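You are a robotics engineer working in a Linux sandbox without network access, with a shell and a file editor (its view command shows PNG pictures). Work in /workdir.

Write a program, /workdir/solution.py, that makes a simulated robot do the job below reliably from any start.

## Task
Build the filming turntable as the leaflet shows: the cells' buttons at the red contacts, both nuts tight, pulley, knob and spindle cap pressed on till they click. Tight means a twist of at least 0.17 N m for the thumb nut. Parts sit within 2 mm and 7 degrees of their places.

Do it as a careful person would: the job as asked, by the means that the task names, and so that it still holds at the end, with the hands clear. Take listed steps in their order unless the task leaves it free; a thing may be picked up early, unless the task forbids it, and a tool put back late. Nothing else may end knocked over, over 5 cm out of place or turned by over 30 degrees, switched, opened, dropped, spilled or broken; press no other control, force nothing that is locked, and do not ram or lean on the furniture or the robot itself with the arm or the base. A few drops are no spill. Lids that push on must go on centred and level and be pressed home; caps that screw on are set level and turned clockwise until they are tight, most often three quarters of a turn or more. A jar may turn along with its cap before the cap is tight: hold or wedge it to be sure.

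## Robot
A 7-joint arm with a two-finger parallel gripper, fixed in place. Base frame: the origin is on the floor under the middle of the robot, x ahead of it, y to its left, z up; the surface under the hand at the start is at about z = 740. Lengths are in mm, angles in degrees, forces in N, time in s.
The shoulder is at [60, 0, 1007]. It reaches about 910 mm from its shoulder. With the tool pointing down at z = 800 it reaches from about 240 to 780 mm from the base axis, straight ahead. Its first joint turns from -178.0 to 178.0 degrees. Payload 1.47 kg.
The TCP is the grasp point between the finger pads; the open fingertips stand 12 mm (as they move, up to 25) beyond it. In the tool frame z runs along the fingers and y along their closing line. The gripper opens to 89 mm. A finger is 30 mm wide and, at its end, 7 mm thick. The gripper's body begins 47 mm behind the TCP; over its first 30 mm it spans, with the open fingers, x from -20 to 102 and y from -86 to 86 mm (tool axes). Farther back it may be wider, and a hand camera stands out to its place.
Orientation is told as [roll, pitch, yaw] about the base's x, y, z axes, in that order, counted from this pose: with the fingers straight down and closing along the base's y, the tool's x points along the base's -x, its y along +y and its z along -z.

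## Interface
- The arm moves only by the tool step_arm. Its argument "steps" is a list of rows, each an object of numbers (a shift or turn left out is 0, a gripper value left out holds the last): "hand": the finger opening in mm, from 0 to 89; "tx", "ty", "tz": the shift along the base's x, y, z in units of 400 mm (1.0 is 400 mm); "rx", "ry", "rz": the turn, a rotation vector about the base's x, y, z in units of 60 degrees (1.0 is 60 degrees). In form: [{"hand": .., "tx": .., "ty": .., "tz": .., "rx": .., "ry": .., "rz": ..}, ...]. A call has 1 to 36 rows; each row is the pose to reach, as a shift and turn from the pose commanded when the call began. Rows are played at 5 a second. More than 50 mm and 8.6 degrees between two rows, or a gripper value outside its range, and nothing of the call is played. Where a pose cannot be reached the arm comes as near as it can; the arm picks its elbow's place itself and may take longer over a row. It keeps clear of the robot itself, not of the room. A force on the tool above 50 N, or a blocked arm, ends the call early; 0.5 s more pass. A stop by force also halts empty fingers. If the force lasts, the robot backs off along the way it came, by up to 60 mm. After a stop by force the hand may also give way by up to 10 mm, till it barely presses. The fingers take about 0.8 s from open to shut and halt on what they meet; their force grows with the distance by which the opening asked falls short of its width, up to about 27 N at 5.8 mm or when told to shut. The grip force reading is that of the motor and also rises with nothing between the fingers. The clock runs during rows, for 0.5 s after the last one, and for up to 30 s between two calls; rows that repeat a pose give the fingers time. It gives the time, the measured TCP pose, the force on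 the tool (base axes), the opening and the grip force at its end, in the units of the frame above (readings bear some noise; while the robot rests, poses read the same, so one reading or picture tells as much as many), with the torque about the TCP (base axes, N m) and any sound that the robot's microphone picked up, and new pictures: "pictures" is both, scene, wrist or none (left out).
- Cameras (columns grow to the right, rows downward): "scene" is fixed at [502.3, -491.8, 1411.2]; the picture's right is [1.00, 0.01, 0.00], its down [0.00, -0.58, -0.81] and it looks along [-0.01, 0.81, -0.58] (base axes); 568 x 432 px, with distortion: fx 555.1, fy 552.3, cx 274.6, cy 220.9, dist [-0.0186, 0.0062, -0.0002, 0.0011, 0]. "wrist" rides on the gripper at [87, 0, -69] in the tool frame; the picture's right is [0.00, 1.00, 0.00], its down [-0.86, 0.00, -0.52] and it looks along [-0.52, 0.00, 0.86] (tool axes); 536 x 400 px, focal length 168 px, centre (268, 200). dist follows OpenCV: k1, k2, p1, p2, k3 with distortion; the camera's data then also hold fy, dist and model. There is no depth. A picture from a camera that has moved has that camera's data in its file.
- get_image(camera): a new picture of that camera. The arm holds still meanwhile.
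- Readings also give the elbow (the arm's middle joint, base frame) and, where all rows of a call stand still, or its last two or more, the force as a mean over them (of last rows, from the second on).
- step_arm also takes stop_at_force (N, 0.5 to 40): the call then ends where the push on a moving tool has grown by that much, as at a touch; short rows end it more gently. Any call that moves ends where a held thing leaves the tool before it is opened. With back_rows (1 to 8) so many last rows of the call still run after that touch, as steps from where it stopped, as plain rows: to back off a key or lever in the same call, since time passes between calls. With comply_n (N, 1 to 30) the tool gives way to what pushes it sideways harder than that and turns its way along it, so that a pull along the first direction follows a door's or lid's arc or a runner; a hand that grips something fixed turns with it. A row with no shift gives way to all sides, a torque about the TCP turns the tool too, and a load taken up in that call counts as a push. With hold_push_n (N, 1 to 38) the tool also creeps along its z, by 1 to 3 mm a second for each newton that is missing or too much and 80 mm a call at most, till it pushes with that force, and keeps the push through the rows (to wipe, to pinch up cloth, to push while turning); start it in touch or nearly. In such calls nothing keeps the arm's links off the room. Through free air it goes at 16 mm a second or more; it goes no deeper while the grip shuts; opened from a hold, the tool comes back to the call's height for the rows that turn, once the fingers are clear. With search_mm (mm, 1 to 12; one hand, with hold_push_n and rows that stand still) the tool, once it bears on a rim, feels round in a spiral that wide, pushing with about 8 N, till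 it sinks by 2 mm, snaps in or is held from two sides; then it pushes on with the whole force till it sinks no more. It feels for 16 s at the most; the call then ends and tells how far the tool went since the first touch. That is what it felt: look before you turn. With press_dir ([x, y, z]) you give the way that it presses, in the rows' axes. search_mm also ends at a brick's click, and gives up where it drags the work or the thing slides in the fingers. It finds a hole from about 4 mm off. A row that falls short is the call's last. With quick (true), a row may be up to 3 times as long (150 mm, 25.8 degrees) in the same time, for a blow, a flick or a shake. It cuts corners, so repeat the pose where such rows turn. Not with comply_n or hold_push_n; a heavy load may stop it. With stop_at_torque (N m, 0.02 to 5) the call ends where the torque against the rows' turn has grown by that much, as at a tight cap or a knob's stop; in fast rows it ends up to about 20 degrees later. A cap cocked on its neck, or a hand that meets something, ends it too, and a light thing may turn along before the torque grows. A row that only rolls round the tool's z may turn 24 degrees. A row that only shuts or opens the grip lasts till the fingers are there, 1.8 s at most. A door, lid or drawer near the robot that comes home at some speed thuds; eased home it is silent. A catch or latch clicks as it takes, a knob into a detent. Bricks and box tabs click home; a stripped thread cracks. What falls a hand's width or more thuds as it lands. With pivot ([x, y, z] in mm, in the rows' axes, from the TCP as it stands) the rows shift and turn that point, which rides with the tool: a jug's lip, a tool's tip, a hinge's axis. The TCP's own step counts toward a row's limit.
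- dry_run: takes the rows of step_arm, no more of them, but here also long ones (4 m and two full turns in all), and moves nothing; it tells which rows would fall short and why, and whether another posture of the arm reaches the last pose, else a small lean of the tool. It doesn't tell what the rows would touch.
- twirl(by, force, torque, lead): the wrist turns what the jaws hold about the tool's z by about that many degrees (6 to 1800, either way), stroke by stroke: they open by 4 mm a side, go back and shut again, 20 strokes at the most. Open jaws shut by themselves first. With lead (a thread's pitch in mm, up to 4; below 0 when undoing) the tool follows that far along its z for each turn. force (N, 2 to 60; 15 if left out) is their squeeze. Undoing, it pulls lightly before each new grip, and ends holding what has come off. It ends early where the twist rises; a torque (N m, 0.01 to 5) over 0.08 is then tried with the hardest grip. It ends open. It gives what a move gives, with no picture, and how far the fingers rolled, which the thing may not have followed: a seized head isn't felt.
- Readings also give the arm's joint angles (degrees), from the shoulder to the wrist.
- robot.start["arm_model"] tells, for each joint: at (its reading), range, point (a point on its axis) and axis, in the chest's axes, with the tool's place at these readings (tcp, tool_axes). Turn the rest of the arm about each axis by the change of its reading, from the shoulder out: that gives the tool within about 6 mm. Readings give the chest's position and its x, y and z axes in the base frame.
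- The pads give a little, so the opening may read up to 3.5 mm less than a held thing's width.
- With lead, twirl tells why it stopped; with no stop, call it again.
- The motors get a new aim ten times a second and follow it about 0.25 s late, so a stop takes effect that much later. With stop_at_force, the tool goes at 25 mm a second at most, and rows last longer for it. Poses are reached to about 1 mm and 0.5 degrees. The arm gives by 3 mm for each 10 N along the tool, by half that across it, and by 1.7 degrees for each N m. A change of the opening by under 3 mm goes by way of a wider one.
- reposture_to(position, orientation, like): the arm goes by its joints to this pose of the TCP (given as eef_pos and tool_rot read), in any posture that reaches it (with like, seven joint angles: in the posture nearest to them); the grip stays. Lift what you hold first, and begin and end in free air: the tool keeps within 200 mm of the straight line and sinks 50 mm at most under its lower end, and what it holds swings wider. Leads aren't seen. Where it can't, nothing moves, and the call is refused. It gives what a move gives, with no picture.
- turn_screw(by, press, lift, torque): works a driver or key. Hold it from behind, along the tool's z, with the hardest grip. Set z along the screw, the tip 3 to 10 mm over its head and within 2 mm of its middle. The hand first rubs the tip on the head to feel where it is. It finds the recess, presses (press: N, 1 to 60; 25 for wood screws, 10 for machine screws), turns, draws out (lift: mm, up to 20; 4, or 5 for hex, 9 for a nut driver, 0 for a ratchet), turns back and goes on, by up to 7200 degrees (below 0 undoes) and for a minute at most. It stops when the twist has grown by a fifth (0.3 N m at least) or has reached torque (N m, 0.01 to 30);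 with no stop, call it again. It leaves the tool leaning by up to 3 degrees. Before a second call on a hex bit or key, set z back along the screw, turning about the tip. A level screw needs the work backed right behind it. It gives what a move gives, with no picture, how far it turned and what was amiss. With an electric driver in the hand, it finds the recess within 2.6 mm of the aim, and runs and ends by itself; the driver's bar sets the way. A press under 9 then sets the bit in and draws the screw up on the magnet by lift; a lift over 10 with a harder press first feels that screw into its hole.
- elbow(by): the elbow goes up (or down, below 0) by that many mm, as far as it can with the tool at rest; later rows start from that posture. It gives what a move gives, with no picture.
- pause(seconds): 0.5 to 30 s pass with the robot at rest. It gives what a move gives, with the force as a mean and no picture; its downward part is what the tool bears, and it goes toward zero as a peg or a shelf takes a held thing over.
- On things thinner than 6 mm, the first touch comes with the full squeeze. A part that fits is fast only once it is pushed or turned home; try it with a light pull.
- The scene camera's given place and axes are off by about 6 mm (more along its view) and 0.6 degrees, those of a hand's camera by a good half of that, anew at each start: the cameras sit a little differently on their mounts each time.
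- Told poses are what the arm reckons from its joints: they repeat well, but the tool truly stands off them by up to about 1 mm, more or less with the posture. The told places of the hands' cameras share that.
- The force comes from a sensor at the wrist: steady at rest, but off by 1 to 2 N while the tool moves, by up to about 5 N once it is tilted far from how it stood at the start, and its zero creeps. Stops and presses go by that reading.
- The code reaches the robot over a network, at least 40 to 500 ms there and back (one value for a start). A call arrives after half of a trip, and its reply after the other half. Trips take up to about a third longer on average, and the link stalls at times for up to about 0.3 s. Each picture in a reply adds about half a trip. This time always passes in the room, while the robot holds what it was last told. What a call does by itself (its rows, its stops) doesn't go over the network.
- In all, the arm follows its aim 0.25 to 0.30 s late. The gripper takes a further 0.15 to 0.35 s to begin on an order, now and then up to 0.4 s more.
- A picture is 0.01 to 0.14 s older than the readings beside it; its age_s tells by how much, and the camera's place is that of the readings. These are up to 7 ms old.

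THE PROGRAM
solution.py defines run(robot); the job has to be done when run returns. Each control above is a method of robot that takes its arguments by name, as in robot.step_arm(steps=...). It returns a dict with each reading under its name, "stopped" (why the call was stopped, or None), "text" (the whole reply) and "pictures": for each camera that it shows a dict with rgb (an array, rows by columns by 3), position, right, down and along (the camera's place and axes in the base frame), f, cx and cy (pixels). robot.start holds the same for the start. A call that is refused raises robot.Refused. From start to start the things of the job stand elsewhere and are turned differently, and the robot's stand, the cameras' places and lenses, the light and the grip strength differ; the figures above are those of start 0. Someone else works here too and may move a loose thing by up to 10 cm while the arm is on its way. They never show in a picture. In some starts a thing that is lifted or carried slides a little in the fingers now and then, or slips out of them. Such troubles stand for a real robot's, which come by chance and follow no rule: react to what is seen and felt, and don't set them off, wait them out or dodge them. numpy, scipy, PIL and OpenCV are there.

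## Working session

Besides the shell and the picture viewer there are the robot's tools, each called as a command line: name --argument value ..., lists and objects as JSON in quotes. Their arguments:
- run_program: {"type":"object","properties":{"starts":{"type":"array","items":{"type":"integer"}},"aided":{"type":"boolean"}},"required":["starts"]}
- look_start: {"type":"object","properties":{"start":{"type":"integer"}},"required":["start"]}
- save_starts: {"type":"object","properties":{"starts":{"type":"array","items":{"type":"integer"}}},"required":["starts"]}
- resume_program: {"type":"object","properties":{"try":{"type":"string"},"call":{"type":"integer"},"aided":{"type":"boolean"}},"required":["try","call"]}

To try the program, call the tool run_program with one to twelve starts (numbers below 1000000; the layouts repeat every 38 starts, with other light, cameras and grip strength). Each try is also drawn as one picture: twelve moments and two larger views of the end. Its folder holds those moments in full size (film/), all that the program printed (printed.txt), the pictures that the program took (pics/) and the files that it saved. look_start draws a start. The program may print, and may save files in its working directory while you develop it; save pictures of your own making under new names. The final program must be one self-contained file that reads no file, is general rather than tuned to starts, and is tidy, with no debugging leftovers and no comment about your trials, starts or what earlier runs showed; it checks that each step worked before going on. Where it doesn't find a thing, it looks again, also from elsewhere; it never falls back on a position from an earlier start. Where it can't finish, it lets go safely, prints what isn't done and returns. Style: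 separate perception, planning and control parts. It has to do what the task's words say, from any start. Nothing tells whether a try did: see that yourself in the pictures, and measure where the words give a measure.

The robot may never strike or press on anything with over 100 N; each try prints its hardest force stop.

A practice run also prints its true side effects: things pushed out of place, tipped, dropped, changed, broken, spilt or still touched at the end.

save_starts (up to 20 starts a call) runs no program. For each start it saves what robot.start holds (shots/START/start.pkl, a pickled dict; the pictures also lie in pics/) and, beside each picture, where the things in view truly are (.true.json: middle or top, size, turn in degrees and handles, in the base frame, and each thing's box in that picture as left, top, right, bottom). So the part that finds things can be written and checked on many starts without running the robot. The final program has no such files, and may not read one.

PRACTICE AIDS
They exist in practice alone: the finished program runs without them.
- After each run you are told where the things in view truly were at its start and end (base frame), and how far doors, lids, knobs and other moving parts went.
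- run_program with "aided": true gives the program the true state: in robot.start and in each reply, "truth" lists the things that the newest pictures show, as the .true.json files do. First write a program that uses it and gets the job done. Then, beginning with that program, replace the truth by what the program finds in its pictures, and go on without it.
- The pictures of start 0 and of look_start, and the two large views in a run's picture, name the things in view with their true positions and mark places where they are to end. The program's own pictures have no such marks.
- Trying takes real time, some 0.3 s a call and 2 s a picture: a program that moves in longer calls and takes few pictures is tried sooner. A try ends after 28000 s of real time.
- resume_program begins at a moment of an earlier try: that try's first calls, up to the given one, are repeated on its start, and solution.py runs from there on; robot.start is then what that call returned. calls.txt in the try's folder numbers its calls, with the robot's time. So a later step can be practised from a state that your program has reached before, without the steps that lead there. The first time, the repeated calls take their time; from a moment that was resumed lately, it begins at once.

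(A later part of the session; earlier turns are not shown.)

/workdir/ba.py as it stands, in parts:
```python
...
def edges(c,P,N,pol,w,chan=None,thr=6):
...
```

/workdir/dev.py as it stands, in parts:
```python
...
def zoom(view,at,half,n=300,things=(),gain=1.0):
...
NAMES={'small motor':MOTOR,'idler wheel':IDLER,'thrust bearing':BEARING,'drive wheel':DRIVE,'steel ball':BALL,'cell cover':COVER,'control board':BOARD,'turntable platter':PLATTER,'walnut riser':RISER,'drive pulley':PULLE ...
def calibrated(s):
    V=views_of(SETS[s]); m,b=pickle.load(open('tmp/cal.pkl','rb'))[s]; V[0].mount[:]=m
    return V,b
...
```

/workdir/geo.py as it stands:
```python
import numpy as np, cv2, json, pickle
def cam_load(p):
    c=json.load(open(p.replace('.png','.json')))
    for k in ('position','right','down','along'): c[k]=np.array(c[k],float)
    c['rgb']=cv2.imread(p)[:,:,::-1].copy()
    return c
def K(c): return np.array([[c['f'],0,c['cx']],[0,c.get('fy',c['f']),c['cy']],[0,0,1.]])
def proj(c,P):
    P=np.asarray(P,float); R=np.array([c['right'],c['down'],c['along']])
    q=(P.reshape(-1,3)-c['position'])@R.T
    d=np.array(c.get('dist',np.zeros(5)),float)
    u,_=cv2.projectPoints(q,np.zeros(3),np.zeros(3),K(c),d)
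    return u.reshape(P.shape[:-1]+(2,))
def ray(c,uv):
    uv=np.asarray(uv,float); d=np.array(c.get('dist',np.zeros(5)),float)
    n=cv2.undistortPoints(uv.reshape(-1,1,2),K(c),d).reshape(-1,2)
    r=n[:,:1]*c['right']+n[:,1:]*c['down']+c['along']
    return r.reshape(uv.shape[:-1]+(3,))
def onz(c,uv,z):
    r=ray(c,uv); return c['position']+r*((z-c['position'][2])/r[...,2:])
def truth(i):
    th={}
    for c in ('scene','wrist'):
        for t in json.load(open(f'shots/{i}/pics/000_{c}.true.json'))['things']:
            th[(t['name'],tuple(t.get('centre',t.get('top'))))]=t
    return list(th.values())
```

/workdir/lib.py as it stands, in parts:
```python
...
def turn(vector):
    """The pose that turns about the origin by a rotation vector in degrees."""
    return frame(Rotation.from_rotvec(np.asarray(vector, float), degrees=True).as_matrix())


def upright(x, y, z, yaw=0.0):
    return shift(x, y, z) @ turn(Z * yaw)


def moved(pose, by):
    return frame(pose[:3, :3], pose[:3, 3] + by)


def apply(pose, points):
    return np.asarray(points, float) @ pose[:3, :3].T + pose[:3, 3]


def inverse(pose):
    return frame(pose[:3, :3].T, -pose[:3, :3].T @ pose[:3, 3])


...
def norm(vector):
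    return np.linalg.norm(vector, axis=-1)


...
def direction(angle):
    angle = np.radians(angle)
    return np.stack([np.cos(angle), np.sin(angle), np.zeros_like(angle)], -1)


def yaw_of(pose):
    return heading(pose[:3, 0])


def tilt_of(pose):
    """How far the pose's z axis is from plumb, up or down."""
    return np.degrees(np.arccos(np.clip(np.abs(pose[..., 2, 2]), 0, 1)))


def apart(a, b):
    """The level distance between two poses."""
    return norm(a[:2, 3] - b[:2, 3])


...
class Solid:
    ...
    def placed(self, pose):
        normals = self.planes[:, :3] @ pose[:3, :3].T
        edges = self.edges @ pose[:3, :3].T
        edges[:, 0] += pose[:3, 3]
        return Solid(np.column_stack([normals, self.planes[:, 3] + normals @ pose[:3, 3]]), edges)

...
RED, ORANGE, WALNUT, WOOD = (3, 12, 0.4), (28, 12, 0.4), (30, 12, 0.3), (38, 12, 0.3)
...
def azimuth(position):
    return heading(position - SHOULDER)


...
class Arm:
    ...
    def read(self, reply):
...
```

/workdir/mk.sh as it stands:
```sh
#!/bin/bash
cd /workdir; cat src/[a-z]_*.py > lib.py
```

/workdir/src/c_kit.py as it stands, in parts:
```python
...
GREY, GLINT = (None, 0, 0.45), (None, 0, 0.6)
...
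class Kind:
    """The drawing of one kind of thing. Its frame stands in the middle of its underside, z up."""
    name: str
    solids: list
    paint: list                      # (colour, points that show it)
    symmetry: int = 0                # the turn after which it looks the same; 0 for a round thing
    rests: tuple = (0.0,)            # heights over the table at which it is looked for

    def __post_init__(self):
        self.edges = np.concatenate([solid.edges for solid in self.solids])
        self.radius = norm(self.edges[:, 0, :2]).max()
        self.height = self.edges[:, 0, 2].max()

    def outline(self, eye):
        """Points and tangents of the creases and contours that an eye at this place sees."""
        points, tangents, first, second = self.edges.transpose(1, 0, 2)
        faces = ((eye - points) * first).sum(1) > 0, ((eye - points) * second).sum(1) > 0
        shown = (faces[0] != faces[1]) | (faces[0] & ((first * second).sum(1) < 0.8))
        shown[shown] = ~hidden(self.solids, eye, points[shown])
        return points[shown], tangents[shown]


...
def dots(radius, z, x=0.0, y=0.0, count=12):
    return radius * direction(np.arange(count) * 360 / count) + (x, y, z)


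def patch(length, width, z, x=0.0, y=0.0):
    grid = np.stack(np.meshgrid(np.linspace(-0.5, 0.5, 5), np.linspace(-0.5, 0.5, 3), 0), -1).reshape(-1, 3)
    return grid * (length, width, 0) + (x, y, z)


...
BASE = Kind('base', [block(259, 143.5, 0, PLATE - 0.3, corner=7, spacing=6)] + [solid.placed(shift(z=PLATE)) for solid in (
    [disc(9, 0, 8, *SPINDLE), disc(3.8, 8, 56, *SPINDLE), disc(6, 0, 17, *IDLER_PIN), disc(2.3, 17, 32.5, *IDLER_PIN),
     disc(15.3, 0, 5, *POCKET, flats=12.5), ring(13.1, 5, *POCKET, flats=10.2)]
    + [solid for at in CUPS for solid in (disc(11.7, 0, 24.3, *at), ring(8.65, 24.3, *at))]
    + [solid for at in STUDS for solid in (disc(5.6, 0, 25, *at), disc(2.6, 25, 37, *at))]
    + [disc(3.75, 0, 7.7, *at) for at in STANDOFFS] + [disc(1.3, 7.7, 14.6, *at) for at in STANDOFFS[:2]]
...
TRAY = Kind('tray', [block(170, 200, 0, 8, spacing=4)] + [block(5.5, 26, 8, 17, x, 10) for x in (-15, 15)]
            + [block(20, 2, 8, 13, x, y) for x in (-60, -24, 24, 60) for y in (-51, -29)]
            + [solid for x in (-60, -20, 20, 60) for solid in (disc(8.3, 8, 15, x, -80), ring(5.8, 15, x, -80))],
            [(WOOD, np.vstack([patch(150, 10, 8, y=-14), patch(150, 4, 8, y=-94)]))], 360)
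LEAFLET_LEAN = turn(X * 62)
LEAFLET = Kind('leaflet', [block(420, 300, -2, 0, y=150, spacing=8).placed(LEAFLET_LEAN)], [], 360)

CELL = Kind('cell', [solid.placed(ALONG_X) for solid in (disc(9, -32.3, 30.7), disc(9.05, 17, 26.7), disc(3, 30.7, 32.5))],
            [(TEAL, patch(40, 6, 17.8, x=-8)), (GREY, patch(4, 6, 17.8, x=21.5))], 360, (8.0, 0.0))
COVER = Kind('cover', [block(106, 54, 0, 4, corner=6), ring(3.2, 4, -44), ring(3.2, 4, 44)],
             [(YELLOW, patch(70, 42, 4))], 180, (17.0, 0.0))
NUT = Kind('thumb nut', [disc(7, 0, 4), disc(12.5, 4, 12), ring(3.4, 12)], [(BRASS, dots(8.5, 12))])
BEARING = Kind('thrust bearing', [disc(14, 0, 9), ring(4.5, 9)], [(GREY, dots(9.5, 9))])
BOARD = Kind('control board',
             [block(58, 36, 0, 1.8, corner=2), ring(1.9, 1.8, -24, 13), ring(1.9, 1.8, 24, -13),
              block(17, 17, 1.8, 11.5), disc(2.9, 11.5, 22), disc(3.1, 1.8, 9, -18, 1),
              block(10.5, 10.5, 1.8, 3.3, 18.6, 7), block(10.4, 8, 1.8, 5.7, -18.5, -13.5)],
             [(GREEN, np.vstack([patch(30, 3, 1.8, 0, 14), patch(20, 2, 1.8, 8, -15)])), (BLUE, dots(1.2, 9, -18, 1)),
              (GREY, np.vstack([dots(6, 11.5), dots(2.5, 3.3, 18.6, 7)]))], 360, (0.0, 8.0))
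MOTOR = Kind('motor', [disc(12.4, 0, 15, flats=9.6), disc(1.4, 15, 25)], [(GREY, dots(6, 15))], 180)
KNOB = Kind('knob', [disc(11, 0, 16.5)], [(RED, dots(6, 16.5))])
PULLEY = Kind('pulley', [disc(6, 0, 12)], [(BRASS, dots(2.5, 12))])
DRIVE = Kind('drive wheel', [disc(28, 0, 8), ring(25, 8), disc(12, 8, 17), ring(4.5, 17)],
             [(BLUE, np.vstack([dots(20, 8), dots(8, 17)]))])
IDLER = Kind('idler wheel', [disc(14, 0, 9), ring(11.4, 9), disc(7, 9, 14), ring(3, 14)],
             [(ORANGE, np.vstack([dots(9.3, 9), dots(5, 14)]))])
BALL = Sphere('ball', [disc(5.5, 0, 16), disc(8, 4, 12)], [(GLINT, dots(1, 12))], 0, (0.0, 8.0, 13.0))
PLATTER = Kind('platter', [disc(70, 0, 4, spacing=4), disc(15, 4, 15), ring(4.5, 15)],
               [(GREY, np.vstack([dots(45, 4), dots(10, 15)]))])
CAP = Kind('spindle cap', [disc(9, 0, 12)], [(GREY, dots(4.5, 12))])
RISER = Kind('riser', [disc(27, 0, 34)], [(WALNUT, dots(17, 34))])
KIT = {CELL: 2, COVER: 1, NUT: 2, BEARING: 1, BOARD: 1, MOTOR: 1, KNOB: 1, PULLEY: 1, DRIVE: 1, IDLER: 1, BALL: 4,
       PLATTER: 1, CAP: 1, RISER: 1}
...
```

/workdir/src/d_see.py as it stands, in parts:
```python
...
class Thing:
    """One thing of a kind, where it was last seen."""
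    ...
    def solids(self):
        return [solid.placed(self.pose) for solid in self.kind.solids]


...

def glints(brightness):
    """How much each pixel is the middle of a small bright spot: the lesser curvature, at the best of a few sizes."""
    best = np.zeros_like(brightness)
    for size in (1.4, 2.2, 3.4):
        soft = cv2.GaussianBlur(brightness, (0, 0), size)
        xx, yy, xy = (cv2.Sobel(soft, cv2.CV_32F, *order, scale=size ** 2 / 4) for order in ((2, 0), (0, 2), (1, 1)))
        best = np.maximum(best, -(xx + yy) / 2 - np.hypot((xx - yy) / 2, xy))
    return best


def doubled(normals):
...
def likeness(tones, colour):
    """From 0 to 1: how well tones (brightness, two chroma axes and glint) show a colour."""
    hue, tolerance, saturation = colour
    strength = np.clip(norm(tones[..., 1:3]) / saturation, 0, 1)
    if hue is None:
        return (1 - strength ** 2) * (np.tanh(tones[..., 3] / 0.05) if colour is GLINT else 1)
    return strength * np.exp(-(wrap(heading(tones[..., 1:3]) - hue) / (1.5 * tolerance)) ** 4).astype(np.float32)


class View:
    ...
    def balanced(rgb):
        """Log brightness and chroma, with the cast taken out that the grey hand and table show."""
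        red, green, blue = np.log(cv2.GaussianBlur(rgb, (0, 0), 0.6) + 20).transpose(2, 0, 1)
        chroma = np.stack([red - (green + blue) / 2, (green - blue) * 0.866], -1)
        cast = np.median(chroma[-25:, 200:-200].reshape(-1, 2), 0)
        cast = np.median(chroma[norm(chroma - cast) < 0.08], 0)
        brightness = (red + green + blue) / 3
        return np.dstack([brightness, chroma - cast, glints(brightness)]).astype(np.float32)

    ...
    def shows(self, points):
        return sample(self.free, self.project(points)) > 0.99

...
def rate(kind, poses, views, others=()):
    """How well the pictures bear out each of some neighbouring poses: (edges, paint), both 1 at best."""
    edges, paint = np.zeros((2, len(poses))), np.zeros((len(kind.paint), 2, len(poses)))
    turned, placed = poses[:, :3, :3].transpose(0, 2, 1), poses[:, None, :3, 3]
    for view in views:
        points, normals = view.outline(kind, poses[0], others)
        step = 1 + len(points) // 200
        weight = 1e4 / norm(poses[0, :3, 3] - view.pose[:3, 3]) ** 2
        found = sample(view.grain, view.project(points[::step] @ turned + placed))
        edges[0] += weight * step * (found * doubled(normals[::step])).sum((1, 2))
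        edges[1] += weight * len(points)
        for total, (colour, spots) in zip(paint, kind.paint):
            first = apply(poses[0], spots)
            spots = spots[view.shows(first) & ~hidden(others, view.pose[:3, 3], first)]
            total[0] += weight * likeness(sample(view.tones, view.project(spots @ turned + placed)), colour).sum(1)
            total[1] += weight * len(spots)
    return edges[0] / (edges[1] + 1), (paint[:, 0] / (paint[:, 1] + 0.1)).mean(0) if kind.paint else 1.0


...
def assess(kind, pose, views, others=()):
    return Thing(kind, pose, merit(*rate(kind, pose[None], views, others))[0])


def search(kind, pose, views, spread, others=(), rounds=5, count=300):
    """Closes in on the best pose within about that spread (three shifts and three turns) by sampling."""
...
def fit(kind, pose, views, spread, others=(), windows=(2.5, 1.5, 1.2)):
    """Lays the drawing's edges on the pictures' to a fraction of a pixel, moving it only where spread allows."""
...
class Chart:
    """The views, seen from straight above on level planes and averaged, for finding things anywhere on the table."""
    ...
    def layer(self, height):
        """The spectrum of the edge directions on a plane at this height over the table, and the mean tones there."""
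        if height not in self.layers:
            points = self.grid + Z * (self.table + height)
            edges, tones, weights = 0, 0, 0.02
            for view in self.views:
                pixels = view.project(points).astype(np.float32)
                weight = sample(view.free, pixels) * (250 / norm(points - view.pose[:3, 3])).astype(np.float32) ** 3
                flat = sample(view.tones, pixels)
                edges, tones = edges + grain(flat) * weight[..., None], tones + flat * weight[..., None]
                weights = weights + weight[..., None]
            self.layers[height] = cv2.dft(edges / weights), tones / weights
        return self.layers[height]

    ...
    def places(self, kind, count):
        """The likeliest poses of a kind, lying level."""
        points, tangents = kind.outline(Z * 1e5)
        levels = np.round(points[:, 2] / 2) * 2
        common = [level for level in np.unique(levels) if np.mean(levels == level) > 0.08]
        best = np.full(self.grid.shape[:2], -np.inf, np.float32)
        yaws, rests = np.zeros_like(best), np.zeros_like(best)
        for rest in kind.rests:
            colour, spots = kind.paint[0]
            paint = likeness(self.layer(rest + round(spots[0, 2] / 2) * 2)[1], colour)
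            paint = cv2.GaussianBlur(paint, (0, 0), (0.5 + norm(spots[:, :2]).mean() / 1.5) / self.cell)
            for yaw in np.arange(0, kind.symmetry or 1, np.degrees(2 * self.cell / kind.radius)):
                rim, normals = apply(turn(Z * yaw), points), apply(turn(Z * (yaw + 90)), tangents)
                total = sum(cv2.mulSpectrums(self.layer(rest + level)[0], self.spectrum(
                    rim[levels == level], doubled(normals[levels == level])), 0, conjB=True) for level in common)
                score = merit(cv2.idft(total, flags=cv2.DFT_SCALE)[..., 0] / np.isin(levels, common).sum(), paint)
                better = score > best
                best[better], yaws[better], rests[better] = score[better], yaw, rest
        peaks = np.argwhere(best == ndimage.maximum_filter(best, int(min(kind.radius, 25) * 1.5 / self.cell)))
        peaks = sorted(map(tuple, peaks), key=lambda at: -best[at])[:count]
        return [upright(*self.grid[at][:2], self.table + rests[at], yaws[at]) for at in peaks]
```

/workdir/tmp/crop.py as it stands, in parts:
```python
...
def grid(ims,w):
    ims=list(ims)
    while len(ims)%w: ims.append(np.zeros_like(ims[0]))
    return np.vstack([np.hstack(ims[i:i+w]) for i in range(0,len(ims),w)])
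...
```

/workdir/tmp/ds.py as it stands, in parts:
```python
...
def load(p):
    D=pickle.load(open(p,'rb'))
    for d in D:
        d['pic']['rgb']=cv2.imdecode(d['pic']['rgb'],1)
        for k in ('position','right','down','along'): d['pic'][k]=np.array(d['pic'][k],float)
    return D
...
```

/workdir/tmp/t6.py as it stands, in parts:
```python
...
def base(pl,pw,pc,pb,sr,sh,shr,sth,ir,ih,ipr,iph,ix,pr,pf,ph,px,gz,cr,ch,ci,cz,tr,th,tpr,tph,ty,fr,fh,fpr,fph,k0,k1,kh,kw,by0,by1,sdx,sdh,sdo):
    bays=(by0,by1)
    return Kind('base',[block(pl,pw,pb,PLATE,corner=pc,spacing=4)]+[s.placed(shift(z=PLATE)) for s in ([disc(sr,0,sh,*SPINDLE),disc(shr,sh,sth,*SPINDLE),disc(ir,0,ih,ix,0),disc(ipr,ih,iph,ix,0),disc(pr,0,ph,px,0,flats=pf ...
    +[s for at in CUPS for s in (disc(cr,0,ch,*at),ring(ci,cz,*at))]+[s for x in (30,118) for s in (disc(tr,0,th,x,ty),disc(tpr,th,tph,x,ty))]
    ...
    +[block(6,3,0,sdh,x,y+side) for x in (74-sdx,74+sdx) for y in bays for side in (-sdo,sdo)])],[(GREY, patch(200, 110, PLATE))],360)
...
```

View /workdir/tmp/a.png

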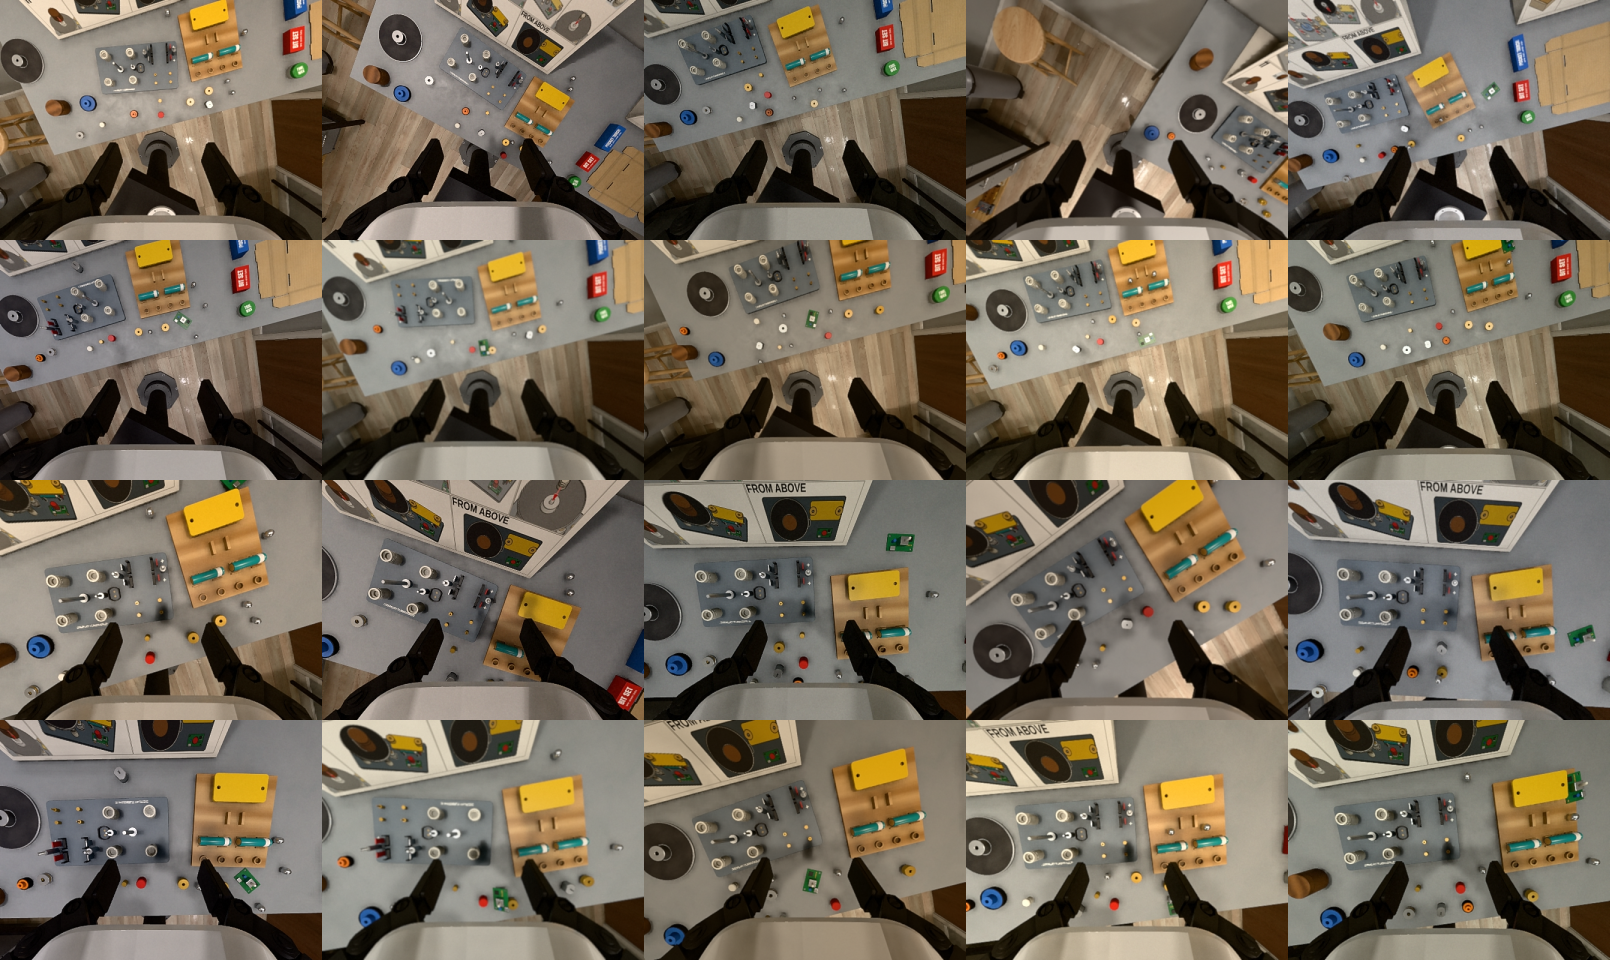

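```bash
cd /workdir; python3 - <<'E'
s=open('src/d_see.py').read()
s=s.replace("if np.mean(levels == level) > 0.08]","if np.mean(levels == level) > 0.08 and level < 60]")
s+='''

def solids_of(things, near=None, within=np.inf):
    return [solid for thing in things if near is None or apart(thing.pose, near) < within + thing.kind.radius
            for solid in thing.solids()]


def overlap(thing, others):
    """The share of a thing that lies inside other things."""
    middle = Z * thing.kind.height / 2
    points = apply(thing.pose, middle + 0.7 * (thing.kind.edges[::7, 0] - middle))
    inside = np.zeros(len(points), bool)
    for solid in solids_of(others, thing.pose, thing.kind.radius):
        if len(solid.planes):
            inside |= (points @ solid.planes[:, :3].T < solid.planes[:, 3]).all(1)
    return inside.mean()


def nearest(views, pose, count=4):
    showing = [view for view in views if view.shows(apply(pose, dots(6, 8))).mean() > 0.5]
    return sorted(showing, key=lambda view: norm(view.pose[:3, 3] - pose[:3, 3]))[:count]


def locate(kind, guess, views, things, table, doubt=4.0):
    """The best pose of a kind near a guess. What is nearly level or nearly on the table is taken to be so."""
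    others = solids_of(things, guess, kind.radius + 40)
    yaw = min(10.0, np.degrees(2 * doubt / kind.radius)) if kind.symmetry else 0.0
    lean = 0.0
    pose = search(kind, guess, views, (doubt, doubt, 4, 0, 0, yaw), others, 4, int(np.clip(8 * doubt ** 2, 120, 600)))
    if kind is BOARD:
        lean = 6.0
        starts = [moved(pose, Z * 4) @ turn(Z * angle) for angle in range(0, 360, 45)]
        poses = [pose] + [search(kind, start, views, (8, 8, 8, 25, 25, 25), others, 7) for start in starts]
        pose = max(poses, key=lambda each: assess(kind, each, views, others).score)
    pose = fit(kind, pose, views, (2, 2, 2, lean, lean, yaw / 2), others)
    if tilt_of(pose) < 3.5:
        rest = min(kind.rests[:2], key=lambda height: abs(table + height - pose[2, 3]))
        height = table + rest if abs(table + rest - pose[2, 3]) < 3.5 else max(pose[2, 3], table)
        pose = fit(kind, upright(*pose[:2, 3], height, yaw_of(pose)), views, (2, 2, 0, 0, 0, yaw / 2), others, (1.5, 1.2))
    return assess(kind, pose, views, others)


def discover(chart, kind, count, things):
    """Up to count things of a kind that the chart shows and that are none of the things known."""
    leaflets = [inverse(thing.pose) for thing in things if thing.kind is LEAFLET]
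    tried = []
    for pose in chart.places(kind, count + 25):
        views = nearest(chart.views, pose)
        printed = any(abs(x) < 215 and y > 0 for x, y, _ in (apply(leaflet, pose[:3, 3]) for leaflet in leaflets))
        if views and not printed and len(tried) < count + 3 and overlap(Thing(kind, pose), things) < 0.5:
            tried.append(locate(kind, pose, views, things, chart.table))
    found = []
    for thing in sorted(tried, key=lambda each: -each.score):
        if len(found) < count and thing.score > kind.least and overlap(thing, things + found) < 0.25:
            found.append(thing)
    return found


def discover_leaflet(chart, base):
    """The leaflet, which leans back somewhere behind the base, or None."""
    tried = []
    for pose in chart.places(LEAFLET, 60):
        outward = direction(azimuth(base.position))
        pose = pose if pose[:3, 1] @ outward > 0 else pose @ turn(Z * 180)
        x, y, _ = apply(inverse(pose), base.position)
        if abs(x) < 300 and -300 < y < -72 and pose[:3, 1] @ outward > 0.7 and len(tried) < 4:
            pose = search(LEAFLET, pose, chart.views, (50, 3, 0, 0, 0, 1), rounds=6)
            tried.append(assess(LEAFLET, fit(LEAFLET, pose, chart.views, (3, 3, 0, 0, 0, 1)), chart.views))
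    return max(tried, key=lambda each: each.score, default=None)
'''
s=s.replace("mean(0) if kind.paint else 1.0","mean(0)")
open('src/d_see.py','w').write(s)
s=open('src/c_kit.py').read()
s=s.replace(".placed(LEAFLET_LEAN)], [], 360)",".placed(LEAFLET_LEAN)],\n               [(GREY, patch(20, 4, 0, y=-8))], 180)")
s=s.replace("looked for\n","looked for\n    least: float = 0.1               # the lowest score at which it is believed\n",1)
open('src/c_kit.py','w').write(s)
E
./mk.sh; cat > tmp/t2.py <<'E'
from dev import *
from geo import truth
import sys
ORDER=[PLATTER,RISER,DRIVE,COVER,CELL,BOARD,IDLER,KNOB,NUT,BEARING,CAP,PULLEY,MOTOR,BALL]
for s in map(int,sys.argv[1:]):
    V,b=calibrated(s); T=truth(s); S=[v for v in V if v.tag=='survey']
    t0=time.time(); base=Thing(BASE,b); ch=Chart(S+V[:1],740,b[:3,3],560,3.0)
    lf=discover_leaflet(ch,base); things=[base,lf]; things+=discover(ch,TRAY,1,things)
    o=['leaf %.2f %s tray %.2f'%(lf.score,apply(inverse(lf.pose),b[:3,3])[:2].round(),things[-1].score)]
    ch=Chart(S,740,b[:3,3],520)
    for kind in ORDER:
        tr=[t for t in T if NAMES.get(t['name']) is kind]
        f=discover(ch,kind,KIT[kind]+1,things); things+=f[:KIT[kind]]; w=[]
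        for t in f:
            c=apply(t.pose,Z*kind.height/2); d=min([norm((c-x['centre'])) for x in tr]+[999])
            w.append('%.2f%s'%(t.score,'*' if d<2.5 else '*%d'%d if d<10 else ''))
        o.append(kind.name.split()[-1][:4]+' '+' '.join(w)+(' t%d/%d'%(tilt_of(f[0].pose),tr[0]['tilt']) if kind is BOARD else ''))
    print(s,' | '.join(o),'%ds'%(time.time()-t0),flush=True)
    pickle.dump([(t.kind.name,t.pose,t.score) for t in things],open(f'tmp/inv{s}.pkl','wb'))
E
export OMP_NUM_THREADS=1 OPENBLAS_NUM_THREADS=1; python3 -m tmp.t2 0 1 8 10 11 15 21 22 > tmp/o1 2>&1 & python3 -m tmp.t2 24 29 30 35 37 6 9 > tmp/o2 2>&1; wait; cat tmp/o1 tmp/o2
```

```text
0 leaf 0.88 [  10. -154.] tray 0.64 | plat 0.53*3 0.15 | rise 0.89* 0.34 | whee 0.91* 0.29 | cove 0.90* 0.16 | cell 0.72* 0.71*2 | boar 0.55*8 t9/11 | whee 0.82* | knob 0.86 0.25 | nut 0.86 0.86 0.17 | bear 0.76* 0.41 | cap 0.79 0.46 | pull 0.75* | moto 0.54* 0.25 | ball 0.66* 0.58* 0.38 0.23 0.18 47s
1 leaf 0.73 [  16. -100.] tray 0.56 | plat 0.67* 0.20 | rise 0.69* 0.14 | whee 0.76*2 0.23 | cove 0.88* | cell 0.64* 0.50* | boar 0.59*2 0.11 t0/0 | whee 0.73* 0.20 | knob 0.81 0.25 | nut 0.79 0.76 | bear 0.61* 0.32 | cap 0.57 0.46 | pull 0.46*3 0.19 | moto 0.34* 0.30 | ball 0.41*2 0.40* 0.32 0.19 0.13 42s
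8 leaf 0.83 [  11. -102.] tray 0.65 | plat 0.73* 0.21 | rise 0.80* 0.27 | whee 0.89* 0.26 | cove 0.91* 0.19 | cell 0.73*2 0.72* | boar 0.72*2 t0/0 | whee 0.72*2 0.29 | knob 0.86 0.28 | nut 0.87 0.76 0.29 | bear 0.80* 0.41 | cap 0.76 0.41 | pull 0.77* 0.27 | moto 0.63*2 0.23 | ball 0.57*3 0.48*2 0.37 0.26 0.21 43s
10 leaf 0.80 [  -0. -114.] tray 0.60 | plat 0.74* 0.21 | rise 0.77* | whee 0.87* | cove 0.90* 0.41 | cell 0.76* 0.70* | boar 0.11 t37/0 | whee 0.81* | knob 0.81 0.28 | nut 0.89 0.88 0.26 | bear 0.83* 0.53 | cap 0.76 0.55 | pull 0.81* 0.14 | moto 0.59* 0.45 | ball 0.37 0.36 0.20 0.11 44s
11 leaf 0.80 [ -41. -127.] tray 0.54 | plat 0.76* 0.18 | rise 0.88* 0.40 | whee 0.89* 0.32 | cove 0.85* 0.19 | cell 0.75* 0.67* | boar 0.59* 0.24 t26/24 | whee 0.82* 0.29 | knob 0.86 0.25 | nut 0.59 0.42 0.24 | bear 0.79* 0.40 | cap 0.74 0.60 | pull 0.35* 0.23 | moto 0.54* 0.28 | ball 0.60* 0.50* 0.41* 0.39 0.17 43s
15 leaf 0.79 [ -21. -111.] tray 0.62 | plat 0.79* 0.21 | rise 0.85* 0.24 | whee 0.89* 0.23 | cove 0.93* 0.16 | cell 0.70* 0.69* 0.12 | boar 0.67* t0/0 | whee 0.83* | knob 0.86 0.24 | nut 0.81 0.38 0.11 | bear 0.78* 0.44 | cap 0.77 0.38 | pull 0.77* 0.18 | moto 0.53* 0.26 | ball 0.52* 0.38 0.29 0.25 0.20 44s
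21 leaf 0.85 [ -22. -155.] tray 0.66 | plat 0.74* 0.18 | rise 0.89* 0.35 | whee 0.89* 0.26 | cove 0.93* 0.19 | cell 0.75* 0.71* | boar 0.75* 0.16 t0/0 | whee 0.84* 0.35 | knob 0.88 0.18 | nut 0.87 0.81 0.18 | bear 0.76* 0.40 | cap 0.76 0.48 | pull 0.79* | moto 0.54* 0.27 | ball 0.69* 0.60* 0.54* 0.36 0.22 42s
22 leaf 0.85 [ -17. -112.] tray 0.61 | plat 0.76* 0.18 | rise 0.89* 0.21 | whee 0.88* 0.26 | cove 0.91* 0.17 | cell 0.75* 0.67* | boar 0.56* t21/24 | whee 0.79* 0.36 | knob 0.86 0.21 | nut 0.86 0.17 0.12 | bear 0.77* 0.45 | cap 0.78 0.43 | pull 0.72* 0.26 | moto 0.56* 0.27 | ball 0.34 0.32 0.26 43s
24 leaf 0.81 [ -20. -104.] tray 0.64 | plat 0.73* 0.22 | rise 0.81* 0.24 | whee 0.88* 0.19 | cove 0.91* 0.22 | cell 0.75* 0.68* | boar 0.52* t32/32 | whee 0.81* | knob 0.41 0.25 | nut 0.88 0.72 0.21 | bear 0.81* 0.45 | cap 0.75 0.48 | pull 0.63* 0.36 | moto 0.62* 0.29 | ball 0.64* 0.61* 0.51* 0.42 0.34 50s
29 leaf 0.87 [ -19. -116.] tray 0.64 | plat 0.79* 0.23 | rise 0.89* 0.36 | whee 0.87* 0.26 | cove 0.92* 0.18 | cell 0.71* 0.64* | boar 0.52* 0.16 t24/22 | whee 0.81* 0.31 | knob 0.85 0.20 | nut 0.77 0.72 0.23 | bear 0.80* 0.51 | cap 0.71 0.59 | pull 0.73* 0.30 | moto 0.57* 0.36 | ball 0.42 0.42 0.39 0.28 0.23 45s
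30 leaf 0.84 [  83. -115.] tray 0.64 | plat 0.70* 0.19 | rise 0.83* 0.25 | whee 0.69* 0.24 | cove 0.91* 0.17 | cell 0.74* 0.68* | boar 0.70* t0/0 | whee 0.79* 0.27 | knob 0.84 0.14 | nut 0.82 0.73 0.23 | bear 0.78* 0.45 | cap 0.75 0.45 | pull 0.37 0.37* | moto 0.56* 0.31 | ball 0.40 0.36 0.34 0.25 43s
35 leaf 0.84 [ 109. -105.] tray 0.65 | plat 0.74* 0.19 | rise 0.80* 0.32 | whee 0.90* 0.29 | cove 0.92* 0.26 | cell 0.74* 0.73* | boar 0.65* t0/0 | whee 0.79* 0.17 | knob 0.86 0.21 | nut 0.84 0.70 0.24 | bear 0.77* 0.44 | cap 0.80 0.47 | pull 0.77* 0.34 | moto 0.60* 0.31 | ball 0.51* 0.50* 0.48* 0.46 0.26 44s
37 leaf 0.87 [  1. -93.] tray 0.63 | plat 0.72* 0.22 | rise 0.71* 0.30 | whee 0.72* 0.26 | cove 0.92* 0.25 | cell 0.72* 0.70* | boar 0.63* 0.21 t0/0 | whee 0.50* 0.19 | knob 0.85 0.15 | nut 0.56 0.30 0.21 | bear 0.78* 0.39 | cap 0.77 0.50 | pull 0.79* 0.29 | moto 0.60* 0.33 | ball 0.59* 0.48* 0.45* 0.42 0.35 41s
6 leaf 0.80 [ -25. -104.] tray 0.59 | plat 0.78* 0.21 | rise 0.74* 0.22 | whee 0.87* 0.36 | cove 0.93* 0.21 | cell 0.72* 0.65* | boar 0.65* 0.11 t0/0 | whee 0.84* | knob 0.84 0.26 | nut 0.81 0.76 0.15 | bear 0.74* 0.37 | cap 0.74 0.61 | pull 0.64* 0.10 | moto 0.47*2 0.24 | ball 0.59* 0.54* 0.41 0.30 0.20 45s
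9 leaf 0.80 [ -49. -122.] tray 0.66 | plat 0.64* 0.17 | rise 0.91* 0.28 | whee 0.89* 0.23 | cove 0.92* 0.34 | cell 0.78* 0.73* | boar 0.64* 0.14 t0/0 | whee 0.81* | knob 0.86 0.16 | nut 0.85 0.72 0.31 | bear 0.85* 0.43 | cap 0.77 0.52 | pull 0.80* 0.18 | moto 0.58* 0.29 | ball 0.66* 0.37 0.31 0.24 0.23 43s
```

```bash
cd /workdir; cat >> dev.py <<'E'
KINDS={k.name:k for k in list(KIT)+[BASE,TRAY,LEAFLET]}
def inv(s): return [Thing(KINDS[n],p,sc) for n,p,sc in pickle.load(open(f'tmp/inv{s}.pkl','rb'))]
E
cat > tmp/t7.py <<'E'
from dev import *
from geo import truth
for s in (22,10,29,30,1,9,15,37):
    V,b=calibrated(s); S=[v for v in V if v.tag=='survey']; things=[t for t in inv(s) if t.kind is not BALL]
    tr=[np.array(t['centre']) for t in truth(s) if t['name']=='steel ball']
    ch=Chart(S,740,b[:3,3],520); o=[]
    G=np.stack([ch.layer(12+r)[1][...,3]*likeness(ch.layer(12+r)[1],(None,0,.6)) for r in (0,8,13)]); g=G.max(0)
    pk=sorted(map(tuple,np.argwhere(g==ndimage.maximum_filter(g,9))),key=lambda a:-g[a])[:90]
    lf=inverse(things[1].pose)
    for a in pk:
        p=upright(*ch.grid[a][:2],740+(0,8,13)[G[:,a[0],a[1]].argmax()]); x,y,_=apply(lf,p[:3,3])
        if overlap(Thing(BALL,p),things)>.25 or (abs(x)<215 and y>0): continue
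        d=min(norm((p[:3,3]-c)[:2]) for c in tr); vs=nearest(S,p)
        if not vs: continue
        e,pa=rate(BALL,p[None],vs); o.append('%s%d/%.2f(%d)'%('*' if d<6 else '',g[a]*1000,e[0],len(vs)) + ('' if d<6 else str(apply(inverse(b),p[:3,3]).round().astype(int))))
    print(s,len(tr),' '.join(o[:8]))
E
python3 -m tmp.t7
```

```text
22 4 260/0.11(1)[ -27 -330    0] 240/0.12(1)[ -79 -384    8] 161/0.25(3)[512 -89   8] 159/0.12(1)[513  76  13] 159/0.17(1)[524  77   0] 147/-0.10(3)[508 -51   8] 142/-0.02(1)[ 375 -313   13] *141/0.24(4)
10 4 211/0.14(2)[ -72 -347   13] 185/0.04(1)[-154 -351   13] 180/-0.01(1)[484 -52  13] 179/0.01(1)[295 111  13] 178/0.00(1)[-160 -363    0] 177/0.00(1)[294 126   0] 174/-0.05(1)[496 -46   0] 169/0.31(1)[343  42   8]
29 4 160/0.20(1)[-494 -169   13] 159/0.19(1)[-504 -177    0] *150/0.41(2) 140/0.11(3)[-520   -6    8] 138/-0.06(2)[-512  -44    8] 131/0.15(2)[-549   71    8] 130/0.02(1)[ 83 364  13] 128/0.38(2)[-553   56    8]
30 4 198/-0.00(1)[-386 -349    0] 182/0.24(1)[494  31  13] 178/0.21(1)[505  36   0] 171/-0.04(1)[485 -97   0] 168/-0.14(1)[474 -95  13] 163/0.47(2)[ 483 -133    8] 154/0.11(2)[ 484 -215    8] 151/0.15(1)[-268 -289   13]
1 4 236/0.32(2)[504 -70  13] 227/0.06(1)[  54 -356   13] 191/0.10(1)[ 534 -156    0] 186/0.15(1)[ 523 -152    8] *167/0.28(2) 166/0.19(1)[ 521 -137   13] 165/0.19(1)[ 539 -142    0] 162/0.25(2)[506 -46  13]
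9 4 217/0.08(1)[ -35 -383    0] 213/0.10(1)[ -32 -371   13] 196/-0.08(2)[519 -39   8] 181/0.16(1)[524  89  13] 181/0.13(2)[522 -76   8] 180/0.24(1)[536  93   0] 178/0.19(2)[ 536 -158    8] 175/-0.15(2)[519 -55   8]
15 4 302/0.04(1)[ -20 -313    8] 290/0.32(1)[-150 -416    0] 288/0.31(1)[-158 -406   13] 266/0.02(1)[ -68 -360    8] 251/0.11(1)[-183 -438    8] 249/0.08(1)[-180 -445    0] 201/0.16(1)[ -94 -383    8] 162/0.17(2)[521  51  13]
37 4 191/0.13(3)[ 508 -130    8] 178/-0.09(3)[508 -93   8] 178/0.28(1)[524  36   8] 172/0.16(2)[ 519 -213    8] 172/0.25(3)[ 517 -109    8] 164/-0.18(3)[ 506 -109    8] *160/0.66(4) 153/0.02(1)[520 -30  13]
```

```bash
cd /workdir; python3 - <<'E'
s=open('src/d_see.py').read()
s=s.replace('''def glints(brightness):
    """How much each pixel is the middle of a small bright spot: the lesser curvature, at the best of a few sizes."""
''','''def glints(brightness, chroma):
    """How much each pixel is the middle of a small bright spot on grey or on wood, at the best of a few sizes."""
''').replace('''np.hypot((xx - yy) / 2, xy))
    return best
''','''np.hypot((xx - yy) / 2, xy))
    around, wood = cv2.GaussianBlur(chroma, (0, 0), 4), direction(WOOD[0])[:2]
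    return best * np.exp(-(norm(around - np.maximum(around @ wood, 0)[..., None] * wood) / 0.12) ** 2)
''').replace("glints(brightness)]","glints(brightness, chroma - cast)]").replace("np.tanh(tones[..., 3] / 0.05)","np.clip(tones[..., 3] / 0.12, 0, 1)").replace("edges, tones, weights = 0, 0, 0.02","edges, tones, weights = 0, 0, 0.15")
open('src/d_see.py','w').write(s)
E
./mk.sh; cat > tmp/t7.py <<'E'
from dev import *
from geo import truth
import sys
for s in map(int,sys.argv[1:]):
    V,b=calibrated(s); S=[v for v in V if v.tag=='survey']; things=[t for t in inv(s) if t.kind is not BALL]
    tr=[np.array(t['centre']) for t in truth(s) if t['name']=='steel ball']
    ch=Chart(S,740,b[:3,3],520); o=[]
    for t in discover(ch,BALL,7,things):
        dd=[t.position+Z*8-c for c in tr]; d=min(dd,key=norm); vs=nearest(S,t.pose); e,pa=rate(BALL,t.pose[None],vs)
        o.append('%s%.2f=%.2f,%.2f(%d)'%('*%d '%norm(d) if norm(d)<12 else '',t.score,e[0],pa[0],len(vs)) + ('' if norm(d)<12 else str(apply(inverse(b),t.position).round().astype(int))))
    print(s,len(tr),' | '.join(o[:6]))
E
export OMP_NUM_THREADS=1 OPENBLAS_NUM_THREADS=1; python3 -m tmp.t7 0 1 8 10 11 15 21 22 > tmp/o1 2>&1 & python3 -m tmp.t7 24 29 30 35 37 6 9 > tmp/o2 2>&1; wait; cat tmp/o1 tmp/o2
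```

```text
0 4 *1 0.67=0.70,0.96(3) | *2 0.55=0.62,0.91(4) | *2 0.46=0.49,0.95(4) | *1 0.31=0.35,0.92(3) | 0.14=0.23,0.81(1)[-133 -372    0]
1 4 *2 0.35=0.46,0.82(4) | *1 0.31=0.45,0.77(4) | *4 0.12=0.35,0.36(2)
8 4 *3 0.52=0.61,0.87(4) | *2 0.44=0.49,0.92(3) | *2 0.36=0.45,0.85(4) | *2 0.25=0.41,0.73(4)
10 4 *0 0.43=0.46,0.95(3) | *0 0.38=0.49,0.83(4) | *0 0.34=0.43,0.85(4) | 0.25=0.45,0.68(1)[341  35  13] | *4 0.13=0.38,0.56(1)
11 4 *1 0.57=0.66,0.90(2) | *1 0.31=0.59,0.61(4) | *2 0.28=0.49,0.67(4) | *1 0.26=0.43,0.72(4)
15 4 *0 0.52=0.53,0.97(4) | *1 0.34=0.45,0.83(3) | 0.25=0.35,0.82(1)[ -74 -354   17] | 0.24=0.33,0.84(1)[ -72 -361    8] | 0.23=0.29,0.88(1)[-155 -412    8] | 0.22=0.28,0.87(1)[-150 -418    0]
21 4 *1 0.68=0.71,0.97(4) | *0 0.58=0.63,0.93(3) | *0 0.54=0.55,0.98(4) | *0 0.42=0.48,0.90(4) | 0.15=0.30,0.70(1)[567  25   8]
22 4 *0 0.44=0.52,0.88(4) | *0 0.43=0.52,0.87(4) | *0 0.43=0.51,0.87(4) | *0 0.24=0.28,0.93(4) | 0.23=0.29,0.87(1)[ -83 -381   12] | 0.21=0.28,0.86(1)[ -80 -391    0]
24 4 *0 0.62=0.64,0.97(4) | *0 0.61=0.67,0.93(4) | *0 0.56=0.59,0.96(4) | *1 0.50=0.53,0.95(3) | 0.19=0.15,0.58(2)[-184 -312    0] | 0.17=0.27,0.81(1)[  -3 -371    0]
29 4 *1 0.46=0.57,0.84(4) | *1 0.44=0.52,0.93(2) | *1 0.40=0.52,0.82(4) | *1 0.28=0.48,0.70(4) | 0.16=0.40,0.59(2)[-262 -161   18]
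30 4 *0 0.51=0.60,0.88(4) | *0 0.22=0.43,0.64(4) | 0.13=0.18,0.88(1)[-267 -295    8] | 0.10=0.18,0.83(1)[-279 -365    0] | 0.10=0.17,0.83(1)[-277 -357    8] | *0 0.10=0.35,0.54(4)
35 4 *0 0.50=0.54,0.95(4) | *0 0.46=0.52,0.90(4) | *0 0.43=0.53,0.84(4)
37 4 *2 0.58=0.61,0.96(4) | *1 0.44=0.54,0.86(3) | *1 0.39=0.51,0.81(4) | *1 0.27=0.43,0.72(4)
6 4 *0 0.43=0.54,0.84(4) | *1 0.41=0.64,0.69(4) | *1 0.33=0.61,0.62(3) | 0.31=0.36,0.91(1)[-185 -393    8] | 0.28=0.34,0.89(1)[-180 -400    0] | 0.24=0.31,0.87(1)[ -45 -299    0]
9 4 *0 0.66=0.68,0.97(4) | *0 0.58=0.60,0.97(4) | *0 0.48=0.51,0.96(4) | *0 0.36=0.41,0.92(4) | 0.18=0.45,0.58(2)[375  51  17]
```

```bash
cd /workdir; cat > tmp/t4.py <<'E'
from dev import *
from geo import truth
ims=[]
def add(S,c,txt):
    near=sorted([v for v in S if v.shows(c[None])[0]],key=lambda v:norm(v.pose[:3,3]-c))
    r=[zoom(v,c,35,130) for v in near[:2]]+[np.zeros((130,130,3),np.uint8)]*(2-len(near[:2])); cv2.putText(r[0],txt,(2,12),0,.45,(0,0,255),1); ims.extend(r)
for s in (1,15,30,35,6,22,24,37,11):
    V,b=calibrated(s); S=[v for v in V if v.tag=='survey']
    if s in (1,15,30,35,6):
      for t in truth(s):
        if t['name']=='steel ball': add(S,np.array(t['centre']),'%d ball %d'%(s,t['centre'][2]))
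    for t in inv(s):
        if t.score<0.6 and t.kind in (NUT,KNOB,PULLEY,DRIVE): add(S,t.position+Z*8,'%d %s %.2f'%(s,t.kind.name[-5:],t.score))
cv2.imwrite('tmp/a.png',grid(ims,12))
E
python3 -m tmp.t4
```

```text
(no output)
```

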